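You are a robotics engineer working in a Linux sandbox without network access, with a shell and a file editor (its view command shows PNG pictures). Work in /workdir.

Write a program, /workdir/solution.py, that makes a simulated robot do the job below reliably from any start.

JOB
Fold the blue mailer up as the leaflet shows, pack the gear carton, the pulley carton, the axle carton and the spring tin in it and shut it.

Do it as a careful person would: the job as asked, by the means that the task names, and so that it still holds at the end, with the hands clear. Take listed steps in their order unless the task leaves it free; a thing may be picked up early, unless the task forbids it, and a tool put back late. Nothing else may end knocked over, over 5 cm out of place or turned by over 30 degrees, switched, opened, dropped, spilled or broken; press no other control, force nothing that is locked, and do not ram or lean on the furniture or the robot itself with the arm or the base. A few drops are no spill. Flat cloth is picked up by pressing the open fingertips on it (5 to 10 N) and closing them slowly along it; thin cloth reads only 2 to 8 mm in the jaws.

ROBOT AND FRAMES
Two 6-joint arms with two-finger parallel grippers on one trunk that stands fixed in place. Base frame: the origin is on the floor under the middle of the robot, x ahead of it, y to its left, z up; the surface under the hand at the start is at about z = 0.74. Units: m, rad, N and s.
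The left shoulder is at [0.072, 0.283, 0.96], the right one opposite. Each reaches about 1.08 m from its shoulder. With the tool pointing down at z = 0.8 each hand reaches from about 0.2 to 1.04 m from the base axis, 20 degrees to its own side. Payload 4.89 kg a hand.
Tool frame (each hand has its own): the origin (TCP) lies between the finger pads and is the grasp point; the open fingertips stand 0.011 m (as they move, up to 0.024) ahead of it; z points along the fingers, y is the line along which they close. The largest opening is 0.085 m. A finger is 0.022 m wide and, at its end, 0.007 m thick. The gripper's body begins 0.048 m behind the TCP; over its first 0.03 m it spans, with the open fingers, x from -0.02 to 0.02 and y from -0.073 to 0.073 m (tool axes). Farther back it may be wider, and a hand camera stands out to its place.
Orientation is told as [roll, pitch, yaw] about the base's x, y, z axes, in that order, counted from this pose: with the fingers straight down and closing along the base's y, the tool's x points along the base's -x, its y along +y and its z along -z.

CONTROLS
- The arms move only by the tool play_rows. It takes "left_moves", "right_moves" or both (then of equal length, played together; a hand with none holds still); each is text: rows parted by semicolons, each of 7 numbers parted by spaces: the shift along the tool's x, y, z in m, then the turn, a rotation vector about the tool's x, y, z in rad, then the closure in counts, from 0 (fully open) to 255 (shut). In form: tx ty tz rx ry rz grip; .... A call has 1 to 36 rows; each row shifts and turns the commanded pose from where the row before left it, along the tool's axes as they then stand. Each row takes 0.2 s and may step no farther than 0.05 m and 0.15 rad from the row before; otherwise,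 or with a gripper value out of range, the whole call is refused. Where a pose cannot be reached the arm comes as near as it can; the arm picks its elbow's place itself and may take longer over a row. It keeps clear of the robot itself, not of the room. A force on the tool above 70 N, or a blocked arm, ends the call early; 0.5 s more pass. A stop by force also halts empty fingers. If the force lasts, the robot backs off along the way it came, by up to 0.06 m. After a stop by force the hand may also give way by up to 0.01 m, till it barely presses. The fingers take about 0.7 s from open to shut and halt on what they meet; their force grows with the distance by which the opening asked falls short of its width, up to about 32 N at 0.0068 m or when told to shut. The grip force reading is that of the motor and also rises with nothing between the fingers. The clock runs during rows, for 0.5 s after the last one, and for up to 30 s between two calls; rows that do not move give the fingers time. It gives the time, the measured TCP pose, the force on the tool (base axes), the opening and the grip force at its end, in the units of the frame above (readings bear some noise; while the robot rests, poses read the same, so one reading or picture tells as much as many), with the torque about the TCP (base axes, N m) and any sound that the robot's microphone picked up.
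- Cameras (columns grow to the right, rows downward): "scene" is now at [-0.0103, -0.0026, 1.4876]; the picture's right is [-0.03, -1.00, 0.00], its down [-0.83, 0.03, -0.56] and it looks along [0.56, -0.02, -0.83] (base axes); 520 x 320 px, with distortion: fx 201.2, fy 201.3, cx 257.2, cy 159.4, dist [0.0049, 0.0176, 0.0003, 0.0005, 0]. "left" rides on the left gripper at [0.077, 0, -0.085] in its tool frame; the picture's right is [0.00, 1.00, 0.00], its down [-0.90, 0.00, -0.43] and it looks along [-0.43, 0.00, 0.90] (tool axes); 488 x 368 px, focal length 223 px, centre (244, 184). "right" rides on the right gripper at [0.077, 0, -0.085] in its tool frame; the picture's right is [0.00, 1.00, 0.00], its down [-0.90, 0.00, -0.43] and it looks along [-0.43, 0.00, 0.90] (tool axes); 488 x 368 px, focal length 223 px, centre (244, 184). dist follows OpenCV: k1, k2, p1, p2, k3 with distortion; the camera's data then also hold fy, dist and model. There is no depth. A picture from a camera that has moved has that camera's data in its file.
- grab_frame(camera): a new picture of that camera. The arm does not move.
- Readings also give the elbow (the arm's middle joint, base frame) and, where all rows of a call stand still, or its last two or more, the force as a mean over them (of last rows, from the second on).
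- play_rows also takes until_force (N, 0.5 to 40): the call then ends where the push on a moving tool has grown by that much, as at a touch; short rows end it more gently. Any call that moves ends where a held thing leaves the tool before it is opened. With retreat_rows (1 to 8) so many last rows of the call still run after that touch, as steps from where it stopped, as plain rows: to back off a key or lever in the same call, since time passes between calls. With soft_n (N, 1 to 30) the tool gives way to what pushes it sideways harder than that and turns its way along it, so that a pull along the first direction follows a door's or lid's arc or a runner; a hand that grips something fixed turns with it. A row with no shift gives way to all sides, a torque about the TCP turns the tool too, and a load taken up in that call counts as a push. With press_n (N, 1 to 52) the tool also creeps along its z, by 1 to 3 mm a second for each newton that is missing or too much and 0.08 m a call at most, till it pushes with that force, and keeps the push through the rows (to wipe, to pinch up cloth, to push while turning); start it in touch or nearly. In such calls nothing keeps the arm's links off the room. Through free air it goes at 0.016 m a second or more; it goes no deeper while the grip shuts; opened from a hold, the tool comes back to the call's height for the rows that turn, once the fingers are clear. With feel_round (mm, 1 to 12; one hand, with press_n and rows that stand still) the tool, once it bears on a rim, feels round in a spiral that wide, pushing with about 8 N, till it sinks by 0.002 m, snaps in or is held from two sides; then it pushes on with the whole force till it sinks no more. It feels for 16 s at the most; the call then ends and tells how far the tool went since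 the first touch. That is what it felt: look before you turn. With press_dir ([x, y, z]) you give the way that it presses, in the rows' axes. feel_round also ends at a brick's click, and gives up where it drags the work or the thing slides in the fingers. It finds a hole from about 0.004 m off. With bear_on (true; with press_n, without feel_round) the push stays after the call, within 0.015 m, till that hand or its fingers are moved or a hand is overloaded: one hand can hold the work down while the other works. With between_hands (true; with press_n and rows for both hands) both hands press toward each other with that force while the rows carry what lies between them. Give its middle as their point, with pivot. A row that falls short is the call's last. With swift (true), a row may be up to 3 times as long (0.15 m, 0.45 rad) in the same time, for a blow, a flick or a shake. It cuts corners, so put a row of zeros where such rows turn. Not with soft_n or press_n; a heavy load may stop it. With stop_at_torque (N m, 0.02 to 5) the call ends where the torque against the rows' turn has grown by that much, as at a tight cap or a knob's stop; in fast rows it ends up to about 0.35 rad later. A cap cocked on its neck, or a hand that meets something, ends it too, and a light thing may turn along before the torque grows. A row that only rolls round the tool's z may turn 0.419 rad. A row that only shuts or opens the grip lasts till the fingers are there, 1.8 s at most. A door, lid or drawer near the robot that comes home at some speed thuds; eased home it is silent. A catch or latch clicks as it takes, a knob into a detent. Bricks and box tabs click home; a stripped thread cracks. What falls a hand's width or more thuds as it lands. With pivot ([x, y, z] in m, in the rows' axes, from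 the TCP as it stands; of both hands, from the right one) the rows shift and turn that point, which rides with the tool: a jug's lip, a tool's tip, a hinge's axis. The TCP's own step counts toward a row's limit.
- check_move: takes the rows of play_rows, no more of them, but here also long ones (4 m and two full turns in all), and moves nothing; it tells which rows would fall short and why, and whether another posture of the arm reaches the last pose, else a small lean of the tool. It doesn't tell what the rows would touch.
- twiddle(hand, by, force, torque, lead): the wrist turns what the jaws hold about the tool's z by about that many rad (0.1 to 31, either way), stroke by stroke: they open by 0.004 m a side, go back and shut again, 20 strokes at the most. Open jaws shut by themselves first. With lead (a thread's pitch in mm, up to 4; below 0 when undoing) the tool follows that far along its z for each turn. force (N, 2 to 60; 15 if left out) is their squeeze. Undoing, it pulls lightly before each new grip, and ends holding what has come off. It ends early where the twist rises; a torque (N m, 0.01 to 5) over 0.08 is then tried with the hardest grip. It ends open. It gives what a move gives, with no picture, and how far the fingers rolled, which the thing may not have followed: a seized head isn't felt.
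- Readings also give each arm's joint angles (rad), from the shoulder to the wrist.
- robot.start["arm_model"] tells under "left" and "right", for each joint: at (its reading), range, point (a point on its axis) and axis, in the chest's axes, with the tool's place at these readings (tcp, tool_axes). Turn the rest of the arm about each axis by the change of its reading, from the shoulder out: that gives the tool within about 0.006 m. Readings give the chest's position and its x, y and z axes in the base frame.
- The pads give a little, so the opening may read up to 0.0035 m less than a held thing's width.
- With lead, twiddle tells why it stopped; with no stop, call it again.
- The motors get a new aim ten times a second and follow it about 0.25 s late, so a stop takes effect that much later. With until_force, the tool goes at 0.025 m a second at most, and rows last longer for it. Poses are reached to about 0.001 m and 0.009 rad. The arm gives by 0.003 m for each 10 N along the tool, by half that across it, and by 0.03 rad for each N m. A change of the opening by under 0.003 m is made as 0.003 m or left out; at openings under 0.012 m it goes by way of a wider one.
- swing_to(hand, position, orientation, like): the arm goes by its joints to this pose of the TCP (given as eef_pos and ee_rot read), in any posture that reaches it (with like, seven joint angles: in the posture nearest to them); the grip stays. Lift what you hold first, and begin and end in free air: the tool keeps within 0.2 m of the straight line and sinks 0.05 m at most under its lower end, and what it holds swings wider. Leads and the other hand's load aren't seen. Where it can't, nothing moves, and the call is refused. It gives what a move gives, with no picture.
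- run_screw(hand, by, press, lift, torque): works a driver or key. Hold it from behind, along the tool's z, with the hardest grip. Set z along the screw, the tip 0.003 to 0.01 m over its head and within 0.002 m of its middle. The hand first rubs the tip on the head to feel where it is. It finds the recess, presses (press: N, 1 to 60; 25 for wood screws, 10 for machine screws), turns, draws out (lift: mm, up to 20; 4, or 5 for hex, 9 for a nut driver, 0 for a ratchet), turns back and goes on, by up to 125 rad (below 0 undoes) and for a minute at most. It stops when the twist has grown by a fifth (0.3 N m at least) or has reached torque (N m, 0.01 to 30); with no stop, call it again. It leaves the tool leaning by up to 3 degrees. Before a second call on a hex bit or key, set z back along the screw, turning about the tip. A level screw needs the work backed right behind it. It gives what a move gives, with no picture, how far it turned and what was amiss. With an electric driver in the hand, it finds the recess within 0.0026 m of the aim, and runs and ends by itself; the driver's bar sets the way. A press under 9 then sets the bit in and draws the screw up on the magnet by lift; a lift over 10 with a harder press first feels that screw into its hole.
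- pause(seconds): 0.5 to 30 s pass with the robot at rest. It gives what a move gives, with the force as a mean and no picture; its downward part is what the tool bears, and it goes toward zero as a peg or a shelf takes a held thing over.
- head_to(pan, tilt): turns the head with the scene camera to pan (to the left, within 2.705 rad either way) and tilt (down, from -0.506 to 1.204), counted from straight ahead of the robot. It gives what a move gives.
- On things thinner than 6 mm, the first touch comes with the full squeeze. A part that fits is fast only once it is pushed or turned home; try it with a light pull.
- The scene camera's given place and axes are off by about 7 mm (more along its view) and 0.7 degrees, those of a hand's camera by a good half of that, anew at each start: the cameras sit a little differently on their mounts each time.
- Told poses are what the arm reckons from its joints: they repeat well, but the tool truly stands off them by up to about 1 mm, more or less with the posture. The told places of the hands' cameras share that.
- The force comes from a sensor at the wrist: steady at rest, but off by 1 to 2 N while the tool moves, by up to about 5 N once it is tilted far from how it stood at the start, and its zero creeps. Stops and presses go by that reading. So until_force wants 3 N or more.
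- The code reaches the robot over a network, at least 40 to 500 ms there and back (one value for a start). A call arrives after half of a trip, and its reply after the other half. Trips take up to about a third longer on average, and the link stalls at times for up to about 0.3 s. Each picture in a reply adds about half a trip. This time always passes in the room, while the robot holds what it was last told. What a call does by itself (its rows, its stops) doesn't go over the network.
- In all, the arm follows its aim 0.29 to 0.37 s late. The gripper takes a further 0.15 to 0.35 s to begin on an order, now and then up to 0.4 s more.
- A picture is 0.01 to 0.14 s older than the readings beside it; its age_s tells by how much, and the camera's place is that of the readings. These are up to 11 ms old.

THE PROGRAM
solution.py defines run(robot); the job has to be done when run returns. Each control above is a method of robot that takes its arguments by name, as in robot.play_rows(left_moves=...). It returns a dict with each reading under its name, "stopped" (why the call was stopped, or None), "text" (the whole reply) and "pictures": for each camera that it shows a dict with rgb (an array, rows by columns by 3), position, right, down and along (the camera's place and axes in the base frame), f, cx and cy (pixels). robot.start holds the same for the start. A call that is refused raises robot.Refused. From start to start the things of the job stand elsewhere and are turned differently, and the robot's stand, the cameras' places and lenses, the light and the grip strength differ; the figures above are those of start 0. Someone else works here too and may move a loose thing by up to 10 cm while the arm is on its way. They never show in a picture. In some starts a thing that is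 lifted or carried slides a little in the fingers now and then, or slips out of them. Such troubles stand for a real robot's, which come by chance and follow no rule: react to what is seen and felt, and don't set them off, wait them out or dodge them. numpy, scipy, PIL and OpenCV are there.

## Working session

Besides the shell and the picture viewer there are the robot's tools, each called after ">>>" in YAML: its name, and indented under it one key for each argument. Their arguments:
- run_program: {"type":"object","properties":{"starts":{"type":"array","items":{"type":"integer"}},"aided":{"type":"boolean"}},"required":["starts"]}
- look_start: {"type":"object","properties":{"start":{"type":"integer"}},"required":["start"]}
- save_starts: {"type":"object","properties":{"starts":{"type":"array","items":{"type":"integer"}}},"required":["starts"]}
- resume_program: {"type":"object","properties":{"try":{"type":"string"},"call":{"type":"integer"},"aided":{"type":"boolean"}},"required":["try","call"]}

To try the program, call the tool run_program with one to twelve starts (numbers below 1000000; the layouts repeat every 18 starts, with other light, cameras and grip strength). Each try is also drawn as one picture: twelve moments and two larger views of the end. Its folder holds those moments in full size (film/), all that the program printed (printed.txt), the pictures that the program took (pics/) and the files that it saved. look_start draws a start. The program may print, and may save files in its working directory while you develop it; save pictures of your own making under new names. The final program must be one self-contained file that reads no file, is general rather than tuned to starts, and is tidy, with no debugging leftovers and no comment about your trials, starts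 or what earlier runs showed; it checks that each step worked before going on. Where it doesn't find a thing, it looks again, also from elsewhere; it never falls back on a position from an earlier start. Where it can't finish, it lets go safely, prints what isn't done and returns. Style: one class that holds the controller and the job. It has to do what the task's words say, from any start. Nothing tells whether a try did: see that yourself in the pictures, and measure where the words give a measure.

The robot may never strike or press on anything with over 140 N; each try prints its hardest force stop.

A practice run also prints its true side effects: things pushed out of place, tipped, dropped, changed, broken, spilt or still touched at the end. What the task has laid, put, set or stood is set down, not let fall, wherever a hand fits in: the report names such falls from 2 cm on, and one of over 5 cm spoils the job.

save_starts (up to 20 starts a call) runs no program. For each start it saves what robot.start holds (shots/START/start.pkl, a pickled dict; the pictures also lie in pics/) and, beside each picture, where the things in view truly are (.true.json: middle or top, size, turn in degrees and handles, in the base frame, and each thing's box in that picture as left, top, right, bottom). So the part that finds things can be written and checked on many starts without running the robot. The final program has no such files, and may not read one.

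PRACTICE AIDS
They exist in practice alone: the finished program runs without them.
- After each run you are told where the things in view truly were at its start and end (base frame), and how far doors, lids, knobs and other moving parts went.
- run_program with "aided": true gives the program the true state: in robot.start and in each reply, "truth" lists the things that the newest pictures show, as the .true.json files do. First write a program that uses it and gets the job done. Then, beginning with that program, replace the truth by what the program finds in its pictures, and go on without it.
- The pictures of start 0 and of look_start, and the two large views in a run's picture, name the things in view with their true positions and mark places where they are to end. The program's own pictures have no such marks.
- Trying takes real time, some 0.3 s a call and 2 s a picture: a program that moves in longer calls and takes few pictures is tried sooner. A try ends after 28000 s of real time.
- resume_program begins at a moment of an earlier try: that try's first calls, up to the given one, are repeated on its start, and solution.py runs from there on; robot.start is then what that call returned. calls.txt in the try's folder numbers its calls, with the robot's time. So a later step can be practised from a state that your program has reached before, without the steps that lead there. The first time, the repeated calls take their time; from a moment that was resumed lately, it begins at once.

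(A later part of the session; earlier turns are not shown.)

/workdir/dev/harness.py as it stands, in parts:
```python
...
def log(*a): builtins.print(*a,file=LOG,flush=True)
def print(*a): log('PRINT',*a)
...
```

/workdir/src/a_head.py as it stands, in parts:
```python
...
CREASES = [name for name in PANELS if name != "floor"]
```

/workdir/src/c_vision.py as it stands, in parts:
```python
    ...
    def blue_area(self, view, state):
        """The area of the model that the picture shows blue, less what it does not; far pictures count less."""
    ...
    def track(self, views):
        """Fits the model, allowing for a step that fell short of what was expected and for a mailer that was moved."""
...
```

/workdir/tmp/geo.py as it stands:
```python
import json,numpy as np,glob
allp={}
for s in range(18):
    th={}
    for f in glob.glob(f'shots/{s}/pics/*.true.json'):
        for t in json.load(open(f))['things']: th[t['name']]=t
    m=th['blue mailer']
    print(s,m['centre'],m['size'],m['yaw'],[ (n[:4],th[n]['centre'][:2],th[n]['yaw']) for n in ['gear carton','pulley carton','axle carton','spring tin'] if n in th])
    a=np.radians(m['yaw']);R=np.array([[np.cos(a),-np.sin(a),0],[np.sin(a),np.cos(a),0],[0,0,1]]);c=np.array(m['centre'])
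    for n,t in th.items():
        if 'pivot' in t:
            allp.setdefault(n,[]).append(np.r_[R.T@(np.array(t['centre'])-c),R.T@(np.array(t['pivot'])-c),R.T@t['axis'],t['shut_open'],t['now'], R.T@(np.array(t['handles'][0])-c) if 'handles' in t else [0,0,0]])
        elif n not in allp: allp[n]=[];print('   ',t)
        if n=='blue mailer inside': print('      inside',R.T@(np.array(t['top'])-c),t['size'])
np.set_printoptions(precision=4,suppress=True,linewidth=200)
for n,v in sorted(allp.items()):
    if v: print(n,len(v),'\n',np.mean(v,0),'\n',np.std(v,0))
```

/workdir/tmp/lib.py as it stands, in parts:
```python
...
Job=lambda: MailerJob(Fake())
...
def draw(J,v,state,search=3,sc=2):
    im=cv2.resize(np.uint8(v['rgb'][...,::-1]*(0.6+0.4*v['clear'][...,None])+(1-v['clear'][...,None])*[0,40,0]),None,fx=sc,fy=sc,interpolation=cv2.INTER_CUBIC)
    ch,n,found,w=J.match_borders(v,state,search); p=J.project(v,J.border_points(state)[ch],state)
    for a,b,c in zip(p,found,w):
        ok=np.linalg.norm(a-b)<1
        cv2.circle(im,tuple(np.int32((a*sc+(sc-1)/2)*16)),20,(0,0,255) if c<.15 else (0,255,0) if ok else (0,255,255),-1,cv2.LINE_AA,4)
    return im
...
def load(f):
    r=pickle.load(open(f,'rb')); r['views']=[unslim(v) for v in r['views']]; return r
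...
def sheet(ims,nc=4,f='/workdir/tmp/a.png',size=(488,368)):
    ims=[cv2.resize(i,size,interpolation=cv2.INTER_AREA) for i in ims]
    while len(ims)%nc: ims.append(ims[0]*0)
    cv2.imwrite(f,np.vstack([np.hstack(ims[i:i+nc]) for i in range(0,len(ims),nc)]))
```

>>> run_program:
  starts: [54,67]
  aided: true

```text
start 54: the program ran to its end; ended at 1362 s after 631 calls; force stops 0; side effects: none; picture: runs/040_start54/film.png
truly, at the start (base frame, m): blue mailer middle [0.59, -0.084, 0.741], turned -81.0 degrees; gear carton middle [0.363, 0.074, 0.749], turned 155.0 degrees; blue mailer inside top [0.594, -0.083, 0.743], turned -81.0 degrees; pulley carton middle [0.485, 0.201, 0.749], turned -52.0 degrees; axle carton middle [0.432, 0.139, 0.748], turned -80.0 degrees; spring tin middle [0.498, 0.297, 0.749], turned -98.0 degrees; blue mailer right back ear middle [0.702, -0.199, 0.741], turned to 0.0 degrees (shut 90.0, open 0.0); blue mailer right outer wall middle [0.613, -0.222, 0.741], turned to 0.0 degrees (shut 90.0, open 0.0); blue mailer right wall top middle [0.619, -0.256, 0.741], turned to 0.0 degrees (shut 90.0, open 0.0); blue mailer right inner wall middle [0.625, -0.29, 0.741], turned to 0.0 degrees (shut 90.0, open 0.0); blue mailer right lid wing middle [0.793, -0.172, 0.741], turned to 0.0 degrees (shut 90.0, open 0.0); blue mailer back wall middle [0.682, -0.068, 0.741], turned to -0.0 degrees (shut 90.0, open 0.0); blue mailer right front ear middle [0.521, -0.229, 0.741], turned to -0.0 degrees (shut 90.0, open 0.0); blue mailer lid middle [0.772, -0.053, 0.741], turned to -0.0 degrees (shut 90.0, open 0.0); red magnet middle [0.784, -0.367, 0.759], turned -45.0 degrees; blue mailer front wall middle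 [0.499, -0.099, 0.741], turned to 0.0 degrees (shut 90.0, open 0.0)
truly, at the end (base frame, m): blue mailer left wall top middle [0.531, 0.073, 0.804], turned to 92.6 degrees (shut 90.0, open 0.0); blue mailer right wall top middle [0.58, -0.132, 0.804], turned to 93.2 degrees (shut 90.0, open 0.0); blue mailer left lid wing middle [0.534, 0.064, 0.779], turned to 92.6 degrees (shut 90.0, open 0.0); blue mailer left outer wall middle [0.531, 0.076, 0.773], turned to 89.6 degrees (shut 90.0, open 0.0); blue mailer right lid wing middle [0.578, -0.123, 0.779], turned to 92.0 degrees (shut 90.0, open 0.0); blue mailer right outer wall middle [0.581, -0.135, 0.773], turned to 89.6 degrees (shut 90.0, open 0.0); blue mailer left inner wall middle [0.532, 0.069, 0.773], turned to 86.7 degrees (shut 90.0, open 0.0); blue mailer right inner wall middle [0.579, -0.128, 0.773], turned to 86.1 degrees (shut 90.0, open 0.0); blue mailer lid middle [0.556, -0.029, 0.802], turned to 91.5 degrees (shut 90.0, open 0.0); blue mailer front wall middle [0.495, -0.044, 0.773], turned to 89.4 degrees (shut 90.0, open 0.0); blue mailer back wall middle [0.615, -0.016, 0.773], turned to 90.7 degrees (shut 90.0, open 0.0); red magnet middle [0.784, -0.367, 0.759], turned -45.0 degrees; steel yoke ring middle [0.866, -0.301, 0.756], turned 135.0 degrees; blue magnet middle [0.837, -0.42, 0.759], turned -45.0 degrees; leaflet middle [0.847, 0.252, 0.873], turned -39.0 degrees
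truly, parts that move: blue mailer right back ear turns from 90 (shut) to 0 (open) degrees: 0 at the start, -38.8 to 151.8 on the way, 89.5 at the end; blue mailer right outer wall turns from 90 (shut) to 0 (open) degrees: 0 at the start, 0 to 90.4 on the way, 89.6 at the end; blue mailer right wall top turns from 90 (shut) to 0 (open) degrees: 0 at the start, -0.2 to 99.6 on the way, 93.2 at the end; blue mailer right inner wall turns from 90 (shut) to 0 (open) degrees: 0 at the start, 0 to 109.1 on the way, 86.1 at the end; blue mailer right lid wing turns from 90 (shut) to 0 (open) degrees: 0 at the start, -0.7 to 154.5 on the way, 92 at the end; blue mailer back wall turns from 90 (shut) to 0 (open) degrees: -0 at the start, -1.6 to 150.9 on the way, 90.7 at the end; blue mailer right front ear turns from 90 (shut) to 0 (open) degrees: -0 at the start, -34.4 to 147.3 on the way, 89.5 at the end; blue mailer lid turns from 90 (shut) to 0 (open) degrees: -0 at the start, -56.1 to 91.5 on the way, 91.5 at the end

start 67: the program ran to its end; ended at 1210 s after 641 calls; force stops 1, the hardest at 70 N; side effects: none; picture: runs/040_start67/film.png
truly, at the start (base frame, m): blue mailer middle [0.518, -0.184, 0.741], turned 56.0 degrees; gear carton middle [0.389, 0.186, 0.749], turned -100.0 degrees; blue mailer inside top [0.514, -0.182, 0.743], turned 56.0 degrees; pulley carton middle [0.469, 0.108, 0.749], turned 94.0 degrees; axle carton middle [0.716, 0.067, 0.748], turned -11.0 degrees; spring tin middle [0.579, 0.166, 0.749], turned 99.0 degrees; blue mailer front wall middle [0.595, -0.236, 0.741], turned to 0.0 degrees (shut 90.0, open 0.0); blue mailer left front ear middle [0.52, -0.345, 0.741], turned to -0.0 degrees (shut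 90.0, open 0.0); blue mailer left outer wall middle [0.439, -0.3, 0.741], turned to 0.0 degrees (shut 90.0, open 0.0); blue mailer right front ear middle [0.668, -0.126, 0.741], turned to -0.0 degrees (shut 90.0, open 0.0); blue mailer left wall top middle [0.42, -0.329, 0.741], turned to 0.0 degrees (shut 90.0, open 0.0); blue mailer left inner wall middle [0.401, -0.358, 0.741], turned to 0.0 degrees (shut 90.0, open 0.0); blue mailer right outer wall middle [0.596, -0.068, 0.741], turned to 0.0 degrees (shut 90.0, open 0.0); blue mailer back wall middle [0.44, -0.132, 0.741], turned to -0.0 degrees (shut 90.0, open 0.0); blue mailer left back ear middle [0.368, -0.243, 0.741], turned to 0.0 degrees (shut 90.0, open 0.0); leaflet middle [0.885, -0.163, 0.873], turned -93.0 degrees
truly, at the end (base frame, m): blue mailer left wall top middle [0.465, -0.052, 0.804], turned to 92.2 degrees (shut 90.0, open 0.0); blue mailer right wall top middle [0.497, -0.26, 0.804], turned to 93.5 degrees (shut 90.0, open 0.0); blue mailer left lid wing middle [0.467, -0.061, 0.779], turned to 92.3 degrees (shut 90.0, open 0.0); blue mailer left outer wall middle [0.465, -0.049, 0.773], turned to 89.6 degrees (shut 90.0, open 0.0); blue mailer right lid wing middle [0.496, -0.251, 0.779], turned to 91.8 degrees (shut 90.0, open 0.0); blue mailer right outer wall middle [0.497, -0.264, 0.773], turned to 89.6 degrees (shut 90.0, open 0.0); blue mailer left inner wall middle [0.466, -0.056, 0.773], turned to 87.2 degrees (shut 90.0, open 0.0); blue mailer right inner wall middle [0.496, -0.257, 0.773], turned to 85.9 degrees (shut 90.0, open 0.0); blue mailer lid middle [0.482, -0.156, 0.802], turned to 91.5 degrees (shut 90.0, open 0.0); blue mailer front wall middle [0.42, -0.166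, 0.773], turned to 89.4 degrees (shut 90.0, open 0.0); red magnet middle [0.395, -0.514, 0.759], turned -90.0 degrees; steel yoke ring middle [0.5, -0.525, 0.756], turned 90.0 degrees; blue mailer back wall middle [0.541, -0.147, 0.773], turned to 90.7 degrees (shut 90.0, open 0.0); blue magnet middle [0.395, -0.589, 0.759], turned -90.0 degrees; brown bearing bridge middle [0.62, -0.565, 0.744], turned -90.0 degrees; motor foot middle [0.5, -0.69, 0.786], turned -90.0 degrees
truly, parts that move: blue mailer front wall turns from 90 (shut) to 0 (open) degrees: 0 at the start, 0 to 155.2 on the way, 89.4 at the end; blue mailer left front ear turns from 90 (shut) to 0 (open) degrees: -0 at the start, -54.1 to 147.9 on the way, 89.5 at the end; blue mailer left outer wall turns from 90 (shut) to 0 (open) degrees: 0 at the start, -3.5 to 90.4 on the way, 89.6 at the end; blue mailer right front ear turns from 90 (shut) to 0 (open) degrees: -0 at the start, -54.1 to 152.9 on the way, 89.5 at the end; blue mailer left wall top turns from 90 (shut) to 0 (open) degrees: 0 at the start, -1.6 to 99.4 on the way, 92.2 at the end; blue mailer left inner wall turns from 90 (shut) to 0 (open) degrees: 0 at the start, 0 to 108.5 on the way, 87.2 at the end; blue mailer right outer wall turns from 90 (shut) to 0 (open) degrees: 0 at the start, 0 to 90.4 on the way, 89.6 at the end; blue mailer back wall turns from 90 (shut) to 0 (open) degrees: -0 at the start, -1.8 to 151 on the way, 90.7 at the end
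```

```bash
cd /workdir; cp -r src tmp/src_040; cat > sum.sh <<'E'
# sum.sh RUN : condensed logs
for d in /workdir/runs/$1*; do echo "## $(basename $d)"; grep -E "^(PRINT|PLAN [a-z ]* [1-9]|END|CRASH|=== again)|BAD|LOST|NONE|would|limit" $d/log.txt | cut -c1-${2:-170}; done
E
sh sum.sh 040 220; grep -E "^===" runs/040_start54/log.txt | cut -c1-80
```

```text
## 040_start54
PLAN walls 7 591 -83 -80 -> 521 -53 -90 4.5s
PLAN walls 8 591 -83 -80 -> 511 -43 -90 4.1s
PLAN right side 2 527 -43 -87 -> 547 -33 -77 2.7s
PRINT Mishap in folding the right wing: the fold did not stay.
=== again
TRK #450 0.1s sh0.57 @ 556 -30 -76 err 2.3 -0.3 -0.4 front=90 back=91? lid=-26? tuck=51(-9) lfe=90 lbe=91? low=90(+2) lr=93 liw=86 lw=93(+4) rfe=90 rbe=91? row=90 rr=93(-2) riw=86 rw=92 BAD tuck 
ITEM #567 pulley carton NONE  tilt0 z752
ITEM #567 axle carton 41 33 170 err -2.5 0.1 -9.0 BAD tilt0 z751
ITEM #591 axle carton 41 34 164 err -1.7 0.1 -15.0 BAD tilt0 z751
TRK #605 0.1s sh0.56 @ 556 -31 -76 err 2.4 -0.7 -0.4 front=90 back=90? lid=-29? tuck=51 lfe=90? lbe=91? low=90 lr=93 liw=86 lw=93(+5) rfe=90? rbe=91? row=90 rr=93(-2) riw=86 rw=92 BAD lw 
PRINT The mailer is folded, packed and shut.
END sim 1360 {'front': 89, 'back': 91, 'lid': 92, 'low': 90, 'lr': 93, 'liw': 87, 'lw': 93, 'row': 90, 'rr': 93, 'riw': 86, 'rw': 92} {'g': '-56 27 12', 'p': '-62 -25 12', 'a': '39 35 11', 's': '23 -15 12'}
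## 040_start67
PLAN walls 22 517 -183 56 -> 487 -153 -54 6.1s
PLAN walls 22 517 -183 56 -> 487 -153 -54 6.0s
PLAN walls 19 500 -227 35 -> 500 -137 -50 6.0s
PLAN walls 17 500 -227 35 -> 500 -137 -50 6.0s
PLAN walls 14 505 -227 15 -> 485 -117 -55 5.5s
PLAN walls 9 497 -194 -8 -> 487 -144 -53 4.6s
PLAN right ears 9 490 -167 -36 -> 470 -157 -81 3.7s
TRK #215 0.8s sh0.59 @ 480 -167 -76 err 0.5 0.8 0.1 front=90 back=84 lfe=-25 lbe=-17(-2) rfe=90(-92) rbe=91? BAD rfe 
PLAN right side 1 485 -167 -76 -> 475 -157 -81 2.0s
TRK #419 0.1s sh0.52 @ 482 -155 -81 err 2.0 1.5 -0.2 front=90(-2) back=90? lid=-24? tuck=50(-7) lfe=90(-3) lbe=89? low=90(+2) lr=92 liw=87 lw=92 rfe=90 rbe=92? row=90 rr=94(-2) riw=86 rw=92(+3) BAD tuck 
#435 set_jaws L -353.0 -38.5 0.0 e -0.0 -0.1 5.5 F 1 0 1 w0 o -0 -1 -0 stopped in row 1 (left hand): the force on the tool passed its limit at 70 N (the readings are from after the 
PRINT Mishap in packing the gear carton: the left hand did not get through: stopped in row 1 (left hand): the force on the tool passed its limit at 70 N (the readings are from after the stop); the commanded pose is now t
TRK #444 0.1s sh0.54 @ 482 -157 -81 err 2.2 -0.2 -0.2 front=90(-2) back=88? lid=-31(+7) tuck=50 lfe=86? lbe=89? low=90 lr=92 liw=87 lw=92 rfe=91? rbe=92? row=90(+2) rr=94(-2) riw=86 rw=92(+4) BAD lid 
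=== again
TRK #493 0.1s sh0.58 @ 482 -154 -81 err 1.5 3.0 -0.3 front=90 back=89 lid=-31 tuck=50 lfe=86? lbe=89? low=91? lr=92 liw=87 lw=92 rfe=91? rbe=92? row=89? rr=94(-2) riw=86 rw=92(+4) BAD y 
TRK #501 0.1s sh0.58 @ 481 -154 -81 err 1.3 3.0 -0.3 front=90 back=89 lid=-31 tuck=50 lfe=86? lbe=89? low=91? lr=92 liw=87 lw=92 rfe=91? rbe=92? row=89? rr=94(-2) riw=86 rw=92(+4) BAD y 
TRK #509 0.1s sh0.58 @ 482 -154 -81 err 1.5 3.1 -0.3 front=90 back=89 lid=-31 tuck=50 lfe=86? lbe=89? low=91? lr=92 liw=87 lw=92 rfe=91? rbe=92? row=89? rr=94(-2) riw=86 rw=92(+3) BAD y 
TRK #533 0.1s sh0.58 @ 481 -154 -81 err 1.3 3.1 -0.3 front=90 back=89 lid=-31 tuck=50 lfe=86? lbe=89? low=91? lr=92 liw=87 lw=92 rfe=91? rbe=92? row=89? rr=94(-2) riw=86 rw=92(+3) BAD y 
TRK #543 0.1s sh0.57 @ 481 -154 -81 err 1.4 3.1 -0.3 front=90 back=89 lid=-31 tuck=50 lfe=87? lbe=89? low=91? lr=92 liw=87 lw=92 rfe=91? rbe=92? row=89? rr=93(-2) riw=86 rw=92(+2) BAD y 
TRK #567 0.1s sh0.58 @ 481 -154 -81 err 1.4 3.1 -0.3 front=90 back=89 lid=-31 tuck=50 lfe=87? lbe=89? low=91? lr=92 liw=87 lw=92 rfe=91? rbe=92? row=89? rr=93(-2) riw=86 rw=92(+2) BAD y 
TRK #577 0.1s sh0.57 @ 481 -154 -81 err 1.4 3.1 -0.3 front=90 back=89 lid=-31 tuck=50 lfe=87? lbe=89? low=91? lr=92 liw=87 lw=92 rfe=91? rbe=92? row=89? rr=93(-2) riw=86 rw=92(+2) BAD y 
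TRK #601 0.1s sh0.58 @ 481 -154 -81 err 1.3 3.1 -0.3 front=90 back=89 lid=-31 tuck=50 lfe=87? lbe=89? low=91? lr=92 liw=87 lw=92 rfe=91? rbe=92? row=89? rr=93(-2) riw=86 rw=92(+2) BAD y 
TRK #606 0.1s sh0.58 @ 481 -154 -81 err 1.3 3.2 -0.3 front=90 back=89 lid=-31(-2) tuck=50 lfe=87? lbe=89? low=92? lr=92 liw=87 lw=92 rfe=91? rbe=92? row=89? rr=93(-2) riw=86 rw=92 BAD y 
ITEM #606 axle carton 40 33 169 err -3.9 2.3 -11.0 BAD tilt0 z751
PRINT The mailer is folded, packed and shut.
END sim 1209 {'front': 89, 'back': 91, 'lid': 92, 'low': 90, 'lr': 92, 'liw': 87, 'lw': 92, 'row': 90, 'rr': 94, 'riw': 86, 'rw': 92} {'g': '-57 26 13', 'p': '-59 -24 13', 'a': '43 35 12', 's': '26 -15 13'}
=== 0 finding the blank  call 0 sim 0 real 0 cpu 1 mem 86
=== 1 lifting the back wall  call 27 sim 68 real 121 cpu 7 mem 181
=== 2 raising the front wall  call 124 sim 272 real 442 cpu 22 mem 204
=== 3 squaring the back wall  call 144 sim 321 real 537 cpu 23 mem 204
=== 4 straightening the lid  call 152 sim 350 real 597 cpu 24 mem 204
=== 5 folding the right back ear  call 162 sim 375 real 645 cpu 25 mem 204
=== 6 folding the right front ear  call 189 sim 425 real 746 cpu 27 mem 204
=== 7 folding the left back ear  call 197 sim 448 real 805 cpu 28 mem 204
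=== 8 folding the left front ear  call 224 sim 499 real 899 cpu 29 mem 204
=== 9 rolling the left wall  call 232 sim 522 real 959 cpu 30 mem 204
=== 10 rolling the right wall  call 270 sim 621 real 1229 cpu 31 mem 204
=== 11 folding the right wing  call 338 sim 777 real 1595 cpu 37 mem 204
=== again
=== 12 folding the left wing  call 399 sim 930 real 1979 cpu 41 mem 204
=== 13 creasing the tuck flap  call 433 sim 1004 real 2143 cpu 42 mem 204
=== 14 packing the gear carton  call 444 sim 1034 real 2222 cpu 43 mem 204
=== 15 packing the pulley carton  call 501 sim 1127 real 2341 cpu 46 mem 204
=== 16 packing the axle carton  call 535 sim 1188 real 2418 cpu 49 mem 204
=== 17 packing the spring tin  call 568 sim 1247 real 2494 cpu 52 mem 204
=== 18 checking the contents  call 592 sim 1288 real 2550 cpu 54 mem 204
=== 19 shutting the lid  call 597 sim 1296 real 2562 cpu 55 mem 204
```

View /workdir/runs/040_start54/film.png

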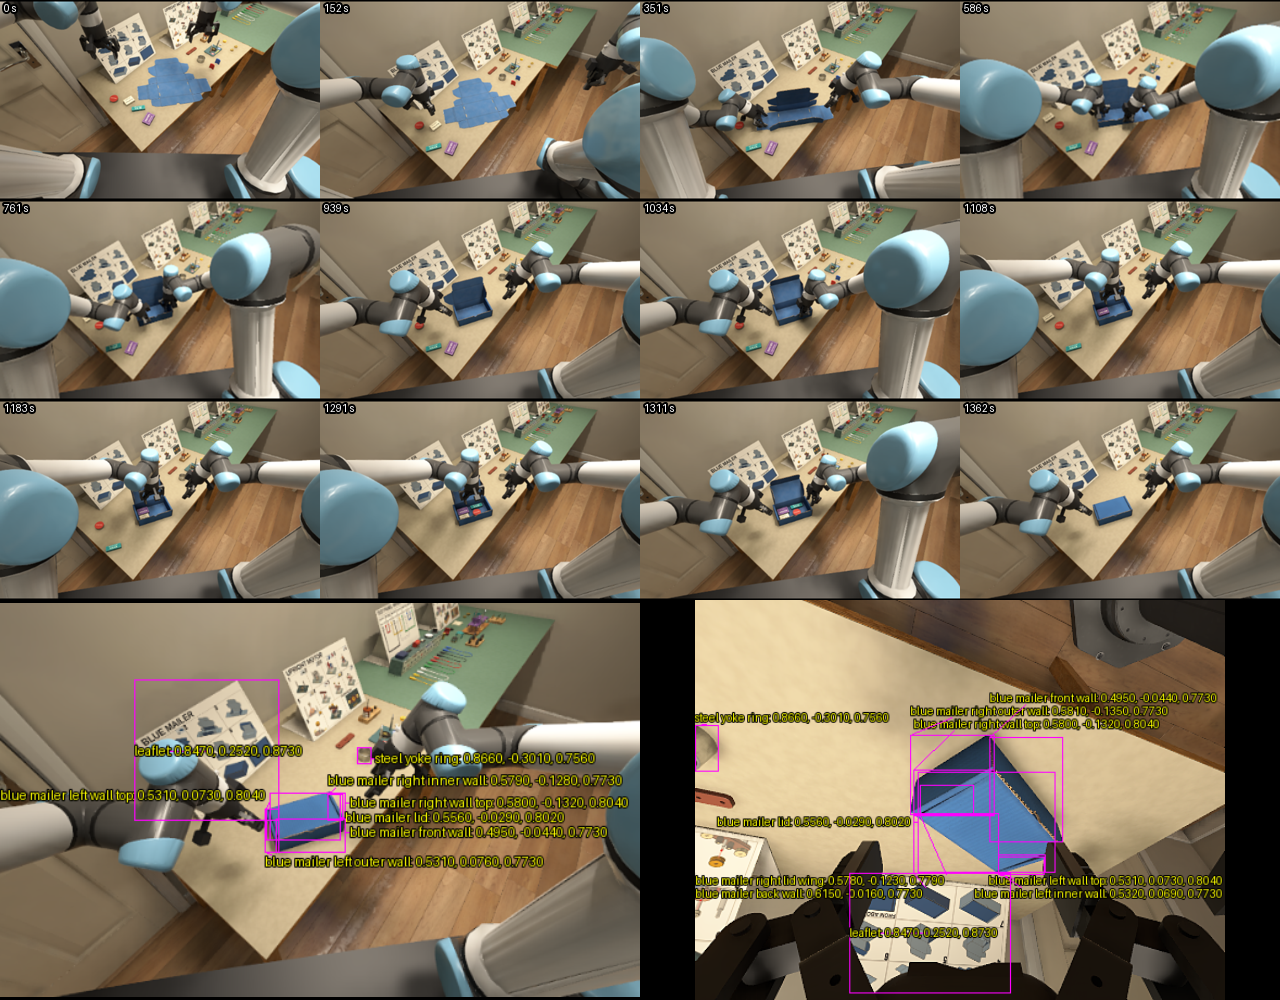

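```bash
cd /workdir && awk '/^=== 11/,/^=== 12/' runs/040_start54/log.txt | cut -c1-150 | grep -v -E "^ITEM|park|set_jaws" | head -60
```

```text
=== 11 folding the right wing  call 338 sim 777 real 1595 cpu 37 mem 204
#339 fold_wing R 225.3 49.8 220.0 e 0.4 -0.2 -0.1 F 1 -1 -1 w60 o -1 -2 32 
#340 fold_wing R 132.5 117.4 133.7 e 0.5 0.3 0.3 F 1 -1 0 w60 o 1 -1 30 
#341 fold_wing R 98.5 46.9 135.9 e 1.9 0.3 0.7 F 6 0 -0 w62 o -1 -0 28 
#342 fold_wing R 89.4 45.1 134.8 e 2.0 0.5 -0.3 F 6 -0 -1 w52 o -2 -0 28 
#343 fold_wing R 81.0 47.2 135.1 e 2.3 0.6 0.0 F 6 -0 -2 w46 o -3 0 30 
#344 fold_wing R 75.3 49.7 135.4 e 3.3 0.3 0.3 F 10 1 -0 w41 o -3 1 28 
#345 fold_wing R 70.2 52.2 135.9 e 3.4 0.4 0.8 F 10 1 -0 w36 o -5 0 29 
#346 fold_wing R 66.7 54.5 135.3 e 4.0 0.2 0.1 F 12 0 -0 w34 o -7 1 29 
#347 fold_wing R 64.9 57.3 135.1 e 4.7 0.4 0.0 F 13 1 0 w34 o -8 1 28 
#349 fold_wing R 100.1 54.5 134.7 e 0.1 0.7 -0.1 F 2 0 0 w62 o -7 -2 28 
#350 fold_wing R 225.5 20.1 219.5 e 0.5 0.1 -0.4 F 0 -0 -1 w62 o -4 -0 28 
#351 perch R 170.1 -70.2 199.7 e 0.1 -0.2 -0.3 F 0 -0 -0 w85 o -6 0 28 
TRK #354 0.7s sh0.57 @ 552 -30 -76 err 1.5 -0.5 0.3 front=90(-2) back=91 lid=2 lfe=90? lbe=91? low=90 lr=93 liw=86 rfe=90? rbe=91? row=90? rr=93(-2) r
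PRINT Mishap in folding the right wing: the fold did not stay.
#357 rise L -44.9 -64.7 150.3 e 0.6 0.3 0.3 F -0 0 -0 w30 o 0 -1 0 
#358 perch L -170.0 -70.1 199.8 e 0.0 -0.0 -0.3 F -0 0 -0 w85 o -0 -0 -0 
#359 perch L -169.8 -70.3 199.6 e 0.3 -0.2 -0.5 F -0 0 0 w85 o -0 0 0 
#360 perch R 170.2 -70.1 199.8 e 0.3 -0.0 -0.2 F 1 -0 -0 w85 o 0 0 0 
TRK #363 0.2s sh0.61 @ 552 -30 -76 err 2.6 -0.6 -0.1 front=89? back=91? lid=2 lfe=90? lbe=91? low=90 lr=93 liw=86 rfe=90? rbe=91? row=90 rr=93(-2) riw
=== again
TRK #371 0.1s sh0.71 @ 551 -30 -76 err 2.0 -1.2 0.1 front=89? back=91? lid=3? lfe=90? lbe=91? low=89? lr=92? liw=87? rfe=90? rbe=91? row=90? rr=92? ri
PLAN right side 0 551 -30 -76 -> 551 -30 -76 0.0s
#372 perch L -170.3 -71.5 200.8 e -0.2 -1.4 0.7 F -0 -0 -0 w85 o -1 -0 -0 
#373 perch R 170.5 -70.7 197.8 e 0.5 -0.7 -2.2 F 0 0 0 w85 o -0 -0 0 
TRK #376 0.1s sh0.62 @ 551 -30 -76 err 2.4 -0.6 -0.1 front=90 back=91 lid=2 lfe=90? lbe=91? low=90 lr=93 liw=86 rfe=90? rbe=91? row=90 rr=93(-2) riw=8
#377 pinch_wall L -74.5 -62.3 129.8 e 0.5 -0.1 -0.2 F -1 0 0 w35 o 0 -0 0 
#378 pinch_wall L -44.5 -62.6 37.7 e 0.5 -0.4 -0.3 F 0 0 0 w35 o -0 -0 -0 
#379 pinch_wall L -44.4 -62.7 37.5 e 0.6 -0.5 -0.5 F 0 0 0 w3 o -0 -1 0 
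#380 bear_down L -43.6 -62.2 36.5 e 1.2 -0.0 -1.5 F -1 -5 28 w3 o 0 -0 0 
TRK #383 0.1s sh0.59 @ 552 -30 -76 err 1.9 -1.1 -0.0 front=91 back=91 lid=2 lfe=90? lbe=91? low=90 lr=93 liw=86 rfe=90? rbe=91? row=90? rr=93(-2) riw=
#384 fold_wing R 224.7 50.0 220.1 e -0.3 0.1 0.0 F 0 -0 0 w60 o -2 -5 30 
#385 fold_wing R 134.4 65.6 135.5 e 0.3 0.0 0.5 F 1 -1 0 w63 o -2 -4 29 
#386 fold_wing R 96.9 37.9 133.7 e 0.7 -0.2 0.4 F 2 -0 0 w60 o -4 -3 30 
#387 fold_wing R 87.6 36.2 133.6 e 0.4 0.1 0.4 F 3 -0 -1 w50 o -4 -3 29 
#388 fold_wing R 79.0 37.8 133.3 e 0.7 -0.2 0.0 F 2 -1 0 w43 o -3 -3 29 
#389 fold_wing R 72.1 39.8 133.5 e 0.5 -0.8 0.0 F 3 -0 0 w36 o -3 -3 28 
#390 fold_wing R 66.9 42.8 133.6 e 0.6 -0.3 0.0 F 3 -0 0 w32 o -4 -3 29 
#391 fold_wing R 62.8 45.5 133.5 e 0.6 -0.2 -0.3 F 2 -0 0 w27 o -2 -2 28 
#392 fold_wing R 60.3 47.3 133.9 e 1.0 -1.0 -0.1 F 2 -1 -0 w22 o -3 -2 28 
#394 fold_wing R 99.7 45.1 133.6 e -0.2 -0.1 -0.2 F 1 -1 -0 w62 o -1 -1 28 
#395 fold_wing R 225.6 19.2 220.0 e 0.6 -0.7 0.1 F 1 0 -0 w62 o -0 -2 31 
#396 perch R 170.3 -70.1 200.2 e 0.3 -0.1 0.1 F 0 0 0 w85 o -1 -1 31 
TRK #399 0.8s sh0.55 @ 553 -31 -76 err 1.4 -0.6 -0.2 front=90 back=90 lfe=90? lbe=91? low=90 lr=93 liw=86 rfe=90? rbe=91? row=90? rr=93(-2) riw=86 rw=
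=== 12 folding the left wing  call 399 sim 930 real 1979 cpu 41 mem 204
```

```bash
cd /workdir && awk '/^=== 5/,/^=== 7/' runs/040_start67/log.txt | cut -c1-170; awk '/^=== 14/,/^=== again/' runs/040_start67/log.txt | cut -c1-150 | grep -v TRK | head -24;  awk '/^=== 11/,/^=== 12/' runs/040_start67/log.txt | cut -c1-150 | grep fold_wing
```

```text
=== 5 folding the right back ear  call 168 sim 401 real 668 cpu 52 mem 205
#169 rise L -174.8 -1.2 62.3 e -1.6 -0.5 -82.9 F -0 1 -0 w70 o -1 -0 0 stopped in row 3 (left hand): the held thing left the tool; the commanded pose is now the measured 
#170 rise L -173.3 -0.9 145.5 e -0.3 -0.2 0.1 F -1 1 -0 w70 o -0 -0 0 
#171 perch L -178.7 -35.9 200.5 e -0.0 0.1 0.4 F -1 2 -0 w85 o -1 -0 0 
TRK #174 0.2s sh0.66 @ 490 -167 -36 err 1.3 2.8 -0.4 front=87? back=87? lfe=-25(+2) lbe=-17 rfe=-25 rbe=-17?  
PLAN right ears 9 490 -167 -36 -> 470 -157 -81 3.7s
#175 park L -326.9 339.8 299.7 e -0.3 0.7 -0.3 F 0 -1 -0 w0 o -1 -0 -0 
#176 park R 149.6 -345.8 299.4 e -0.5 0.5 -0.6 F -0 -0 0 w0 o 0 -0 -0 
#177 perch L -179.0 -36.3 199.8 e -0.4 -0.3 -0.2 F -1 1 0 w85 o -1 -0 0 
#178 pinch_wall L -74.8 -63.4 130.8 e 0.2 -0.1 0.8 F -1 0 -0 w35 o -0 -0 1 
#179 pinch_wall L -44.9 -63.9 38.4 e 0.1 -0.7 0.4 F -0 0 0 w35 o -1 -1 0 
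#180 pinch_wall L -44.8 -63.7 38.3 e 0.2 -0.5 0.3 F -0 0 -0 w3 o -1 -1 0 
#181 drag_by_wall L -82.9 -26.2 38.8 e 0.1 -0.9 0.8 F -0 -0 -1 w3 o -0 -0 0 
#182 set_jaws L -83.0 -26.0 39.4 e 0.2 -0.9 0.8 F 0 -0 -0 w30 o -1 -1 0 
#183 rise L -84.2 -25.4 149.4 e -1.2 0.6 -0.6 F 0 0 -0 w30 o -0 -0 0 
TRK #186 0.8s sh0.63 @ 480 -168 -76 err 1.5 0.5 -0.1 front=89 back=84 lfe=-25 lbe=-17 rfe=-25 rbe=-16?  
PLAN right ears 0 480 -168 -76 -> 480 -168 -76 0.0s
#187 perch L -169.7 -69.2 199.5 e 0.3 0.9 -0.6 F 0 0 -0 w85 o 0 -0 0 
#188 perch R 170.8 -70.0 200.1 e 0.9 -0.0 0.4 F -0 -1 0 w84 o 0 0 0 
TRK #191 0.2s sh0.63 @ 481 -167 -76 err 1.6 1.3 -0.2 front=87? back=85? lfe=-25 lbe=-17 rfe=-25 rbe=-17?  
#192 pinch_wall L -74.9 -62.7 129.9 e 0.3 0.6 -0.1 F -0 -0 -0 w36 o -0 -1 0 
#193 pinch_wall L -45.3 -62.3 37.9 e -0.2 0.9 -0.1 F 0 -0 1 w36 o -0 -1 0 
#194 pinch_wall L -45.1 -62.6 38.3 e 0.0 0.6 0.3 F 0 -0 -0 w3 o 0 -1 0 
#195 bear_down L -44.8 -62.2 37.1 e 0.1 1.0 -0.9 F -4 -2 16 w3 o -0 -1 0 
TRK #198 0.2s sh0.61 @ 480 -167 -76 err 0.2 1.1 -0.0 front=90 back=83 lfe=-25 lbe=-17(-2) rfe=-24? rbe=-17?  
#199 fold_ear R 235.3 105.4 199.9 e 0.3 0.4 -0.1 F -1 -1 -0 w0 o -3 -2 18 
#200 fold_ear R 123.5 106.5 34.5 e 0.4 0.3 0.5 F -0 -1 -0 w0 o -2 -2 19 
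#201 fold_ear R 72.0 29.4 16.0 e 0.4 0.8 0.0 F 1 -1 0 w0 o -1 -2 18 
#203 fold_ear R 149.7 -5.7 103.8 e 0.4 -0.0 -0.2 F 0 -0 0 w0 o -2 -1 17 
#204 perch R 170.3 -69.7 200.6 e 0.2 0.2 0.5 F -1 -0 -0 w85 o -1 -1 17 
TRK #207 0.9s sh0.60 @ 480 -167 -76 err 0.1 1.0 -0.1 front=90 back=84 lfe=-25 lbe=-17(-2) rfe=-24? rbe=91?  
=== 6 folding the right front ear  call 207 sim 474 real 796 cpu 58 mem 205
#208 fold_ear R 126.9 -100.8 34.2 e -0.8 -0.8 0.2 F -0 -1 0 w0 o -2 -2 18 
#209 fold_ear R 71.3 -29.5 16.0 e -0.3 -0.9 -0.1 F 1 0 0 w0 o -0 -1 17 
#211 fold_ear R 151.1 -24.7 107.5 e -0.2 -0.8 -1.2 F -0 -1 -0 w0 o 1 -1 18 
#212 perch R 170.1 -70.3 199.4 e 0.2 -0.3 -0.4 F -0 -1 0 w84 o 1 -1 18 
TRK #215 0.8s sh0.59 @ 480 -167 -76 err 0.5 0.8 0.1 front=90 back=84 lfe=-25 lbe=-17(-2) rfe=90(-92) rbe=91? BAD rfe 
=== 7 folding the left back ear  call 215 sim 495 real 843 cpu 59 mem 205
=== 14 packing the gear carton  call 413 sim 903 real 1790 cpu 71 mem 205
#414 set_jaws R 30.0 -64.3 11.8 e -1.1 -2.0 -6.0 F -0 -1 -0 w30 o 0 0 0 
#415 rise R 30.3 -64.6 149.9 e 0.4 -0.4 -0.1 F 0 -1 -1 w30 o -0 0 0 
#416 perch R 169.7 -69.5 200.5 e -0.3 0.5 0.4 F -0 -1 -0 w85 o 0 0 0 
PLAN packing 0 482 -155 -81 -> 482 -155 -81 0.0s
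#420 perch L -170.7 -69.4 200.1 e -0.7 0.7 0.1 F 0 0 1 w85 o -0 -1 -0 
#421 perch R 170.1 -69.9 200.3 e 0.1 0.1 0.2 F -1 -1 -0 w85 o -0 0 1 
#428 pick L -352.1 -41.6 155.1 e 0.1 -1.1 -0.1 F 1 0 1 w85 o -1 -1 -0 
ITEM #430 gear carton -353 -38 161 err 1.3 -0.0 0.0 tilt0 z749
#431 pick L -352.8 -38.2 94.8 e 0.1 0.1 -0.4 F 1 -0 0 w85 o -0 -1 0 
ITEM #432 gear carton -353 -38 161 err 1.3 -0.0 0.0 tilt0 z749
#433 pick L -353.1 -38.4 33.1 e -0.1 -0.1 -0.1 F 1 0 0 w85 o -0 -1 -0 
#434 touch_down L -353.2 -38.6 8.2 e -0.3 -0.3 0.5 F 1 0 0 w85 o -0 -1 -0 
#435 set_jaws L -353.0 -38.5 0.0 e -0.0 -0.1 5.5 F 1 0 1 w0 o -0 -1 -0 stopped in row 1 (left hand): the force on the tool passed its limit at 70 N (t
PRINT Mishap in packing the gear carton: the left hand did not get through: stopped in row 1 (left hand): the force on the tool passed its limit at 70
#436 set_jaws L -353.0 -38.3 0.3 e 0.0 0.2 0.3 F 0 0 1 w13 o -0 -1 -0 
#437 retreat L -353.4 -39.0 70.5 e -0.4 -0.7 0.5 F 0 -0 -0 w13 o -0 -1 -0 
#438 rise L -353.1 -38.9 200.3 e 0.2 0.1 0.3 F 1 -0 0 w13 o -1 -1 0 
#439 set_jaws R 168.6 -70.0 200.3 e 0.0 0.1 -0.1 F -0 -1 0 w85 o 1 0 0 
#440 perch L -169.6 -69.8 199.4 e 0.5 0.2 -0.6 F -0 0 0 w85 o 0 -1 -0 
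#441 perch R 169.6 -70.4 200.2 e -0.5 -0.4 0.1 F -0 -1 -0 w85 o -0 0 0 
#445 park L -470.5 18.3 299.7 e -0.8 0.5 -0.3 F 1 -0 -0 w0 o -0 -1 -0 
#446 park R 362.0 -133.0 300.2 e 0.4 0.6 0.2 F -0 -1 0 w0 o 1 0 -0 
ITEM #449 gear carton -259 -44 163 err 1.3 -1.0 1.0 tilt0 z749
#353 fold_wing R 225.0 50.1 219.6 e 0.1 0.2 -0.6 F -0 -1 0 w60 o 1 -0 18 
#354 fold_wing R 132.0 115.8 134.2 e -0.1 0.5 -0.4 F -0 -2 -1 w60 o 2 -0 16 
#355 fold_wing R 98.7 45.8 134.9 e 1.9 1.1 0.1 F 4 -0 -2 w62 o -0 -0 16 
#356 fold_wing R 89.1 43.4 134.4 e 1.5 0.5 -0.3 F 3 -1 -1 w53 o -0 1 17 
#357 fold_wing R 79.6 45.8 134.3 e 1.0 1.0 -0.4 F 3 -2 -1 w46 o -0 1 17 
#358 fold_wing R 71.6 48.2 134.5 e 0.1 0.8 0.1 F 1 -2 -1 w35 o -0 0 17 
#359 fold_wing R 66.6 50.2 134.2 e 0.3 0.4 -0.3 F 1 -2 -1 w32 o -1 1 16 
#360 fold_wing R 62.8 52.6 134.5 e 0.5 0.2 0.1 F 1 -2 -1 w28 o -1 1 16 
#361 fold_wing R 60.3 54.6 134.1 e 0.9 -0.5 -0.3 F 1 -2 -1 w22 o -0 1 17 
#363 fold_wing R 100.1 52.5 133.5 e 0.0 0.6 -0.9 F -0 -1 -1 w62 o -0 1 16 
#364 fold_wing R 225.3 20.2 220.0 e 0.3 0.1 -0.1 F -0 -1 -0 w62 o 0 1 16 
```

```bash
cd /workdir && grep -E "TRK #(338|354|399|433) " runs/040_start54/log.txt;  grep -E "TRK #(352|368) " runs/040_start67/log.txt; for f in runs/040_start54 runs/040_start67 runs/036_start20 runs/036_start28; do echo $f; grep -B1 -A9 -E "fold_wing . -?22[456]\.. (49|50)" $f/log.txt | grep -E "fold_wing" | awk '{print $3,$4,$5,$6,"F",$12,$13,$14,$15}' | grep -v -E "^. -?22[0-9]" | paste -s -d'|' | sed 's/|\([LR] -\?13\)/\n\1/g'; done
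```

```text
TRK #338 0.7s sh0.59 @ 551 -33 -77 err 2.3 -0.3 0.6 front=90(-2) back=89 lfe=90? lbe=91? low=90 lr=93 liw=86 rfe=90 rbe=91? row=90? rr=94(-2) riw=86  
TRK #354 0.7s sh0.57 @ 552 -30 -76 err 1.5 -0.5 0.3 front=90(-2) back=91 lid=2 lfe=90? lbe=91? low=90 lr=93 liw=86 rfe=90? rbe=91? row=90? rr=93(-2) riw=86 rw=56(+3)  
TRK #399 0.8s sh0.55 @ 553 -31 -76 err 1.4 -0.6 -0.2 front=90 back=90 lfe=90? lbe=91? low=90 lr=93 liw=86 rfe=90? rbe=91? row=90? rr=93(-2) riw=86 rw=92  
TRK #433 0.7s sh0.53 @ 555 -29 -77 err 0.8 0.7 -0.7 front=90 back=90 tuck=-3? lfe=90 lbe=91? low=92? lr=92? liw=86 lw=96? rfe=90 rbe=91? row=90 rr=93(-2) riw=86 rw=92  
TRK #352 0.8s sh0.59 @ 476 -157 -81 err 1.0 0.0 0.0 front=90 back=89 lfe=86? lbe=89? low=90 lr=93 liw=87 rfe=90 rbe=92? row=91? rr=94(-2) riw=86  
TRK #368 0.7s sh0.57 @ 477 -156 -80 err 1.7 0.4 -0.2 front=90 back=90 lfe=86? lbe=89? low=90 lr=93 liw=87 rfe=90 rbe=92? row=91? rr=94(-2) riw=86 rw=92(+3)  
runs/040_start54
R 132.5 117.4 133.7 F 1 -1 0 w60|R 98.5 46.9 135.9 F 6 0 -0 w62|R 89.4 45.1 134.8 F 6 -0 -1 w52|R 81.0 47.2 135.1 F 6 -0 -2 w46|R 75.3 49.7 135.4 F 10 1 -0 w41|R 70.2 52.2 135.9 F 10 1 -0 w36|R 66.7 54.5 135.3 F 12 0 -0 w34|R 64.9 57.3 135.1 F 13 1 0 w34|R 100.1 54.5 134.7 F 2 0 0 w62
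R 134.4 65.6 135.5 F 1 -1 0 w63|R 96.9 37.9 133.7 F 2 -0 0 w60|R 87.6 36.2 133.6 F 3 -0 -1 w50|R 79.0 37.8 133.3 F 2 -1 0 w43|R 72.1 39.8 133.5 F 3 -0 0 w36|R 66.9 42.8 133.6 F 3 -0 0 w32|R 62.8 45.5 133.5 F 2 -0 0 w27|R 60.3 47.3 133.9 F 2 -1 -0 w22|R 99.7 45.1 133.6 F 1 -1 -0 w62
L -133.3 112.2 135.4 F -1 1 -0 w60|L -98.4 42.1 134.6 F -4 2 -1 w61|L -89.1 39.7 135.3 F -3 2 0 w50|L -79.8 42.5 134.9 F -3 1 -0 w43|L -71.8 44.1 134.7 F -2 1 -1 w36|L -66.4 46.9 134.8 F -2 0 -0 w31|L -63.0 49.1 134.8 F -2 1 -0 w26|L -59.6 51.0 134.5 F -3 1 -1 w22|L -99.9 48.2 134.5 F -1 1 -1 w62
runs/040_start67
R 132.0 115.8 134.2 F -0 -2 -1 w60|R 98.7 45.8 134.9 F 4 -0 -2 w62|R 89.1 43.4 134.4 F 3 -1 -1 w53|R 79.6 45.8 134.3 F 3 -2 -1 w46|R 71.6 48.2 134.5 F 1 -2 -1 w35|R 66.6 50.2 134.2 F 1 -2 -1 w32|R 62.8 52.6 134.5 F 1 -2 -1 w28|R 60.3 54.6 134.1 F 1 -2 -1 w22|R 100.1 52.5 133.5 F -0 -1 -1 w62
L -131.3 115.1 134.5 F 0 0 1 w60|L -97.3 44.9 136.1 F -3 1 1 w62|L -88.3 42.7 135.0 F -3 -0 1 w53|L -78.9 44.2 135.5 F -3 -1 1 w46|L -71.2 47.2 135.2 F -1 -1 1 w36|L -66.2 49.4 135.2 F -1 -1 1 w31|L -62.0 52.0 135.3 F -1 -1 1 w25|L -59.3 54.5 134.9 F -0 -1 1 w22|L -99.3 52.1 134.7 F 1 -0 1 w62
runs/036_start20
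R 131.4 117.3 132.2 F 2 0 -3 w60|R 98.0 46.0 134.5 F 6 1 -2 w62|R 89.3 44.5 135.0 F 6 0 -4 w53|R 80.3 46.7 134.6 F 7 -0 -4 w47|R 74.0 48.8 134.9 F 7 1 -3 w41|R 70.3 49.8 134.2 F 3 -0 -3 w31|R 66.3 50.2 135.0 F 3 -0 -3 w31|R 62.9 53.2 135.0 F 3 -0 -3 w26|R 60.0 55.4 134.3 F 3 0 -2 w22
L -132.2 114.9 133.8 F 2 0 -0 w60|L -97.8 44.5 135.5 F -2 1 -1 w62|L -88.1 42.8 134.5 F -1 -1 -0 w50|L -79.0 45.3 134.8 F -0 -0 -0 w43|L -71.9 47.4 134.2 F 1 -0 -1 w36|L -66.8 49.5 134.6 F 1 -1 0 w32|L -62.7 51.8 134.0 F 1 -1 1 w27|L -60.1 54.6 133.9 F 1 -1 -0 w22|L -99.9 51.7 133.9 F 2 -1 -0 w62
runs/036_start28
R 131.9 122.6 128.1 F -4 -1 -4 w60|R 98.5 53.6 136.1 F 1 1 -2 w62|R 91.3 51.6 135.9 F 5 1 -2 w52|R 83.3 53.6 136.7 F 7 1 -1 w46|R 76.9 55.6 136.5 F 9 -1 0 w40|R 71.2 57.6 136.8 F 9 -1 0 w36|R 69.0 59.3 137.1 F 11 -2 3 w32|R 67.0 61.6 138.1 F 12 -4 6 w27|R 99.6 60.4 134.3 F -4 1 -3 w62|R 140.1 88.0 133.9 F -3 -0 -4 w62|R 97.4 48.3 135.0 F -1 0 -5 w60|R 88.3 47.1 134.9 F -2 0 -4 w50|R 79.5 48.3 135.1 F -1 -1 -3 w43|R 72.7 51.1 134.9 F -2 -1 -4 w36|R 67.1 53.0 134.6 F -1 -1 -3 w31|R 63.3 55.5 134.7 F -3 -1 -4 w26|R 60.4 57.8 133.9 F -3 -2 -3 w21|R 100.4 54.7 134.8 F -4 -0 -4 w62
L -132.3 115.4 135.4 F -1 -1 -1 w60|L -98.4 44.8 134.4 F -4 -1 -1 w60|L -88.8 43.4 134.5 F -4 -1 -2 w51|L -79.7 44.9 135.1 F -3 -1 -2 w44|L -72.8 47.8 134.3 F -2 -1 -0 w36|L -66.5 50.2 133.8 F -2 -2 -0 w31|L -62.2 52.5 133.9 F -2 -2 -1 w26|L -59.8 55.2 133.8 F -2 -2 -2 w22|L -99.7 52.4 133.5 F 0 -1 -0 w62
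```

```bash
cd /workdir && cat tmp/t2.py; cat dev/geo.py | head -60
```

```text
exec(open('/workdir/tmp/lib.py').read())
ims=[]
for a in sys.argv[1:]:
    d,n,c=a.split(':'); R=load(glob.glob(f'runs/{d}/trk{int(n):04d}.pkl')[0]); J=Job(); J.state=R['after']
    st={**R['after'],**{k:v for k,v in R['true'].items() if k in CREASES and abs(v-R['after'][k])>5}}
    for k in c: ims.append(draw(J,R['views']['slr'.index(k)],st))
sheet(ims,2,size=(800,604))
import numpy as np
from scipy.spatial.transform import Rotation as Rot
def panels():
    P={'b':(None,None,None,[(-108,-61.5),(108,-61.5),(108,61.5),(-108,61.5)])}
    for sy,n in ((-1,'f'),(1,'b')):
        P[n+'w']=('b',(0,61.5*sy),(sy,0),[(-105,61.5*sy),(105,61.5*sy),(105,124.5*sy),(-105,124.5*sy)])
        for sx,m in ((-1,'l'),(1,'r')):
            P[m+n+'e']=(n+'w',(105*sx,0),(0,-sx),[(sx*x,sy*y) for x,y in ((105,65),(160,65),(160,107),(137,120),(105,122))])
    P['l']=('bw',(0,124.5),(1,0),[(-97,124.5),(97,124.5),(97,244.2),(-97,244.2)])
    P['ltfF']=('l',(0,244.2),(1,0),[(-92,244.2),(92,244.2),(92,285),(77,300.5),(-77,300.5),(-92,285)])
    for sx,m in ((-1,'l'),(1,'r')):
        q=lambda a,b,h,k:[(sx*a,-h),(sx*b,-k),(sx*b,k),(sx*a,h)]
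        P[m+'ow']=('b',(108*sx,0),(0,-sx),q(108,171.3,62.5,62.5))
        P[m+'wt']=(m+'ow',(171.3*sx,0),(0,-sx),q(171.3,178.2,60,60))
        P[m+'iw']=(m+'wt',(178.2*sx,0),(0,-sx),q(178.2,239,58,55))
        P[m+'lw']=('l',(97*sx,0),(0,-sx),[(sx*x,y) for x,y in ((97,126),(150,177),(150,217),(97,236))])
    return P
PAN=panels()
def frames(A):
    T={}
    for k,(par,pt,ax,_) in PAN.items():
        if par is None: T[k]=(np.eye(3),np.zeros(3)); continue
        R=Rot.from_rotvec(np.array([*ax,0])*np.radians(A.get(k,0))).as_matrix(); c=np.array([*pt,1.5]); Q,t=T[par]
        T[k]=(Q@R,t+Q@(c-R@c))
    return T
def hull(w):
    """points (tool axes, mm, origin between the tips), with part labels"""
    k=w/85.; pts=[]
    us=[0,10,11,20,30,37,44,51,60,70,80,88,100,112]
    for u in us:
        o=np.interp(u,[0,10,11,37,51,88,112],[5.5+w/2,5.5+w/2,11.5+w/2,12+43*k,31+43*k**.7,62+7*k,42]); i=w/2 if u<=37 else np.interp(u,[37,51,70],[w/2,w/2,0])
        hx=11 if u<=37 else 19.5
        for y in np.linspace(i,o,max(2,int((o-i)/6))):
            for x in (-hx,0,hx):
                for s in (-1,1): pts.append((x,s*y,-u,0 if u<=10 else 1 if u<=37 else 2))
    for u in range(92,260,12):
        r=37.5 if u<170 else 42
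        for a in np.arange(0,6.28,0.3): pts.append((r*np.cos(a),r*np.sin(a),-u,3))
    e=np.interp(w,[0,18,31,45,58,72,85.3],[24.5,24.6,23.8,22.2,19.9,16,11.2])
    for u in (80,100,120):
        for x in (40,60,77,95):
            for y in (-25,0,25): pts.append((x,y,-u-e,4))
    return np.array(pts)
PART=['tip','finger','knuckle','body','camera']
def clear(tip,R,w,A,skip=()):
    H=hull(w); W=tip+H[:,:3]@R.T; T=frames(A); best={}
    for k,(Q,t) in T.items():
        if k in skip: continue
        L=(W-t)@Q; poly=np.array(PAN[k][3],float); e=np.roll(poly,-1,0)-poly
        n=np.stack([e[:,1],-e[:,0]],1); n/=np.linalg.norm(n,axis=1)[:,None]
        if (n[0]@(poly.mean(0)-poly[0]))>0: n=-n
        d=np.max(((L[:,None,:2]-poly)*n).sum(-1),1); dist=np.hypot(np.maximum(d,0),np.maximum(abs(L[:,2]-1.5)-1.5,0))
        thru=(d<0)
        for p in range(5):
            m=H[:,3]==p; v=dist[m].min(); z=L[m&thru,2]
            if len(z) and z.min()<0 and z.max()>3 and p: v=-min(-z.min(),z.max()-3)
            if p not in best or v<best[p][0]: best[p]=(v,k)
    return ' '.join('%s %.0f(%s)'%(PART[p],*best[p]) for p in best if best[p][0]<25)+' z%.0f'%W[H[:,3]>0,2].min()
def dist(tip,R,w,A,parts=(1,2,3,4),skip=()):
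    H=hull(w); H=H[np.isin(H[:,3],parts)]; W=tip+H[:,:3]@R.T; out=99
```

```bash
cd /workdir && cat > tmp/t3.py <<'E'
exec(open('/workdir/tmp/lib.py').read())
d,n=sys.argv[1].split(':'); R=load(f'runs/{d}/trk{int(n):04d}.pkl'); J=Job(); J.state=dict(R['before']); J.expected=R['args'][0]
F=[]; f0=J.fit
J.fit=lambda *a:(F.append(f0(*a)),F[-1])[1]
J.track(R['views']); print(R['args'][0])
for f in F: print('%.1f sh%.2f'%(f.score,f.share),'area %.1f'%(sum(J.blue_area(v,f.state) for v in R['views'])/160),{k:round(f.state[k]) for k in R['args'][0]})
st={**R['after'],**{k:v for k,v in R['true'].items() if k in CREASES and abs(v-R['after'][k])>5}}
sheet([draw(J,R['views']['slr'.index(k)],s) for k in sys.argv[2] for s in (R['after'],st)],2,size=(760,573))
E
python3 tmp/t3.py 040_start67:215 r
```

```text
{'right front ear': 89}
979.6 sh0.59 area 824.3 {'right front ear': 91}
975.3 sh0.58 area 824.5 {'right front ear': 70}
975.4 sh0.58 area 824.5 {'right front ear': 51}
974.2 sh0.57 area 824.5 {'right front ear': 33}
974.1 sh0.57 area 824.5 {'right front ear': 14}
981.9 sh0.58 area 824.3 {'right front ear': -2}
969.1 sh0.56 area 822.1 {'right front ear': -24}
```

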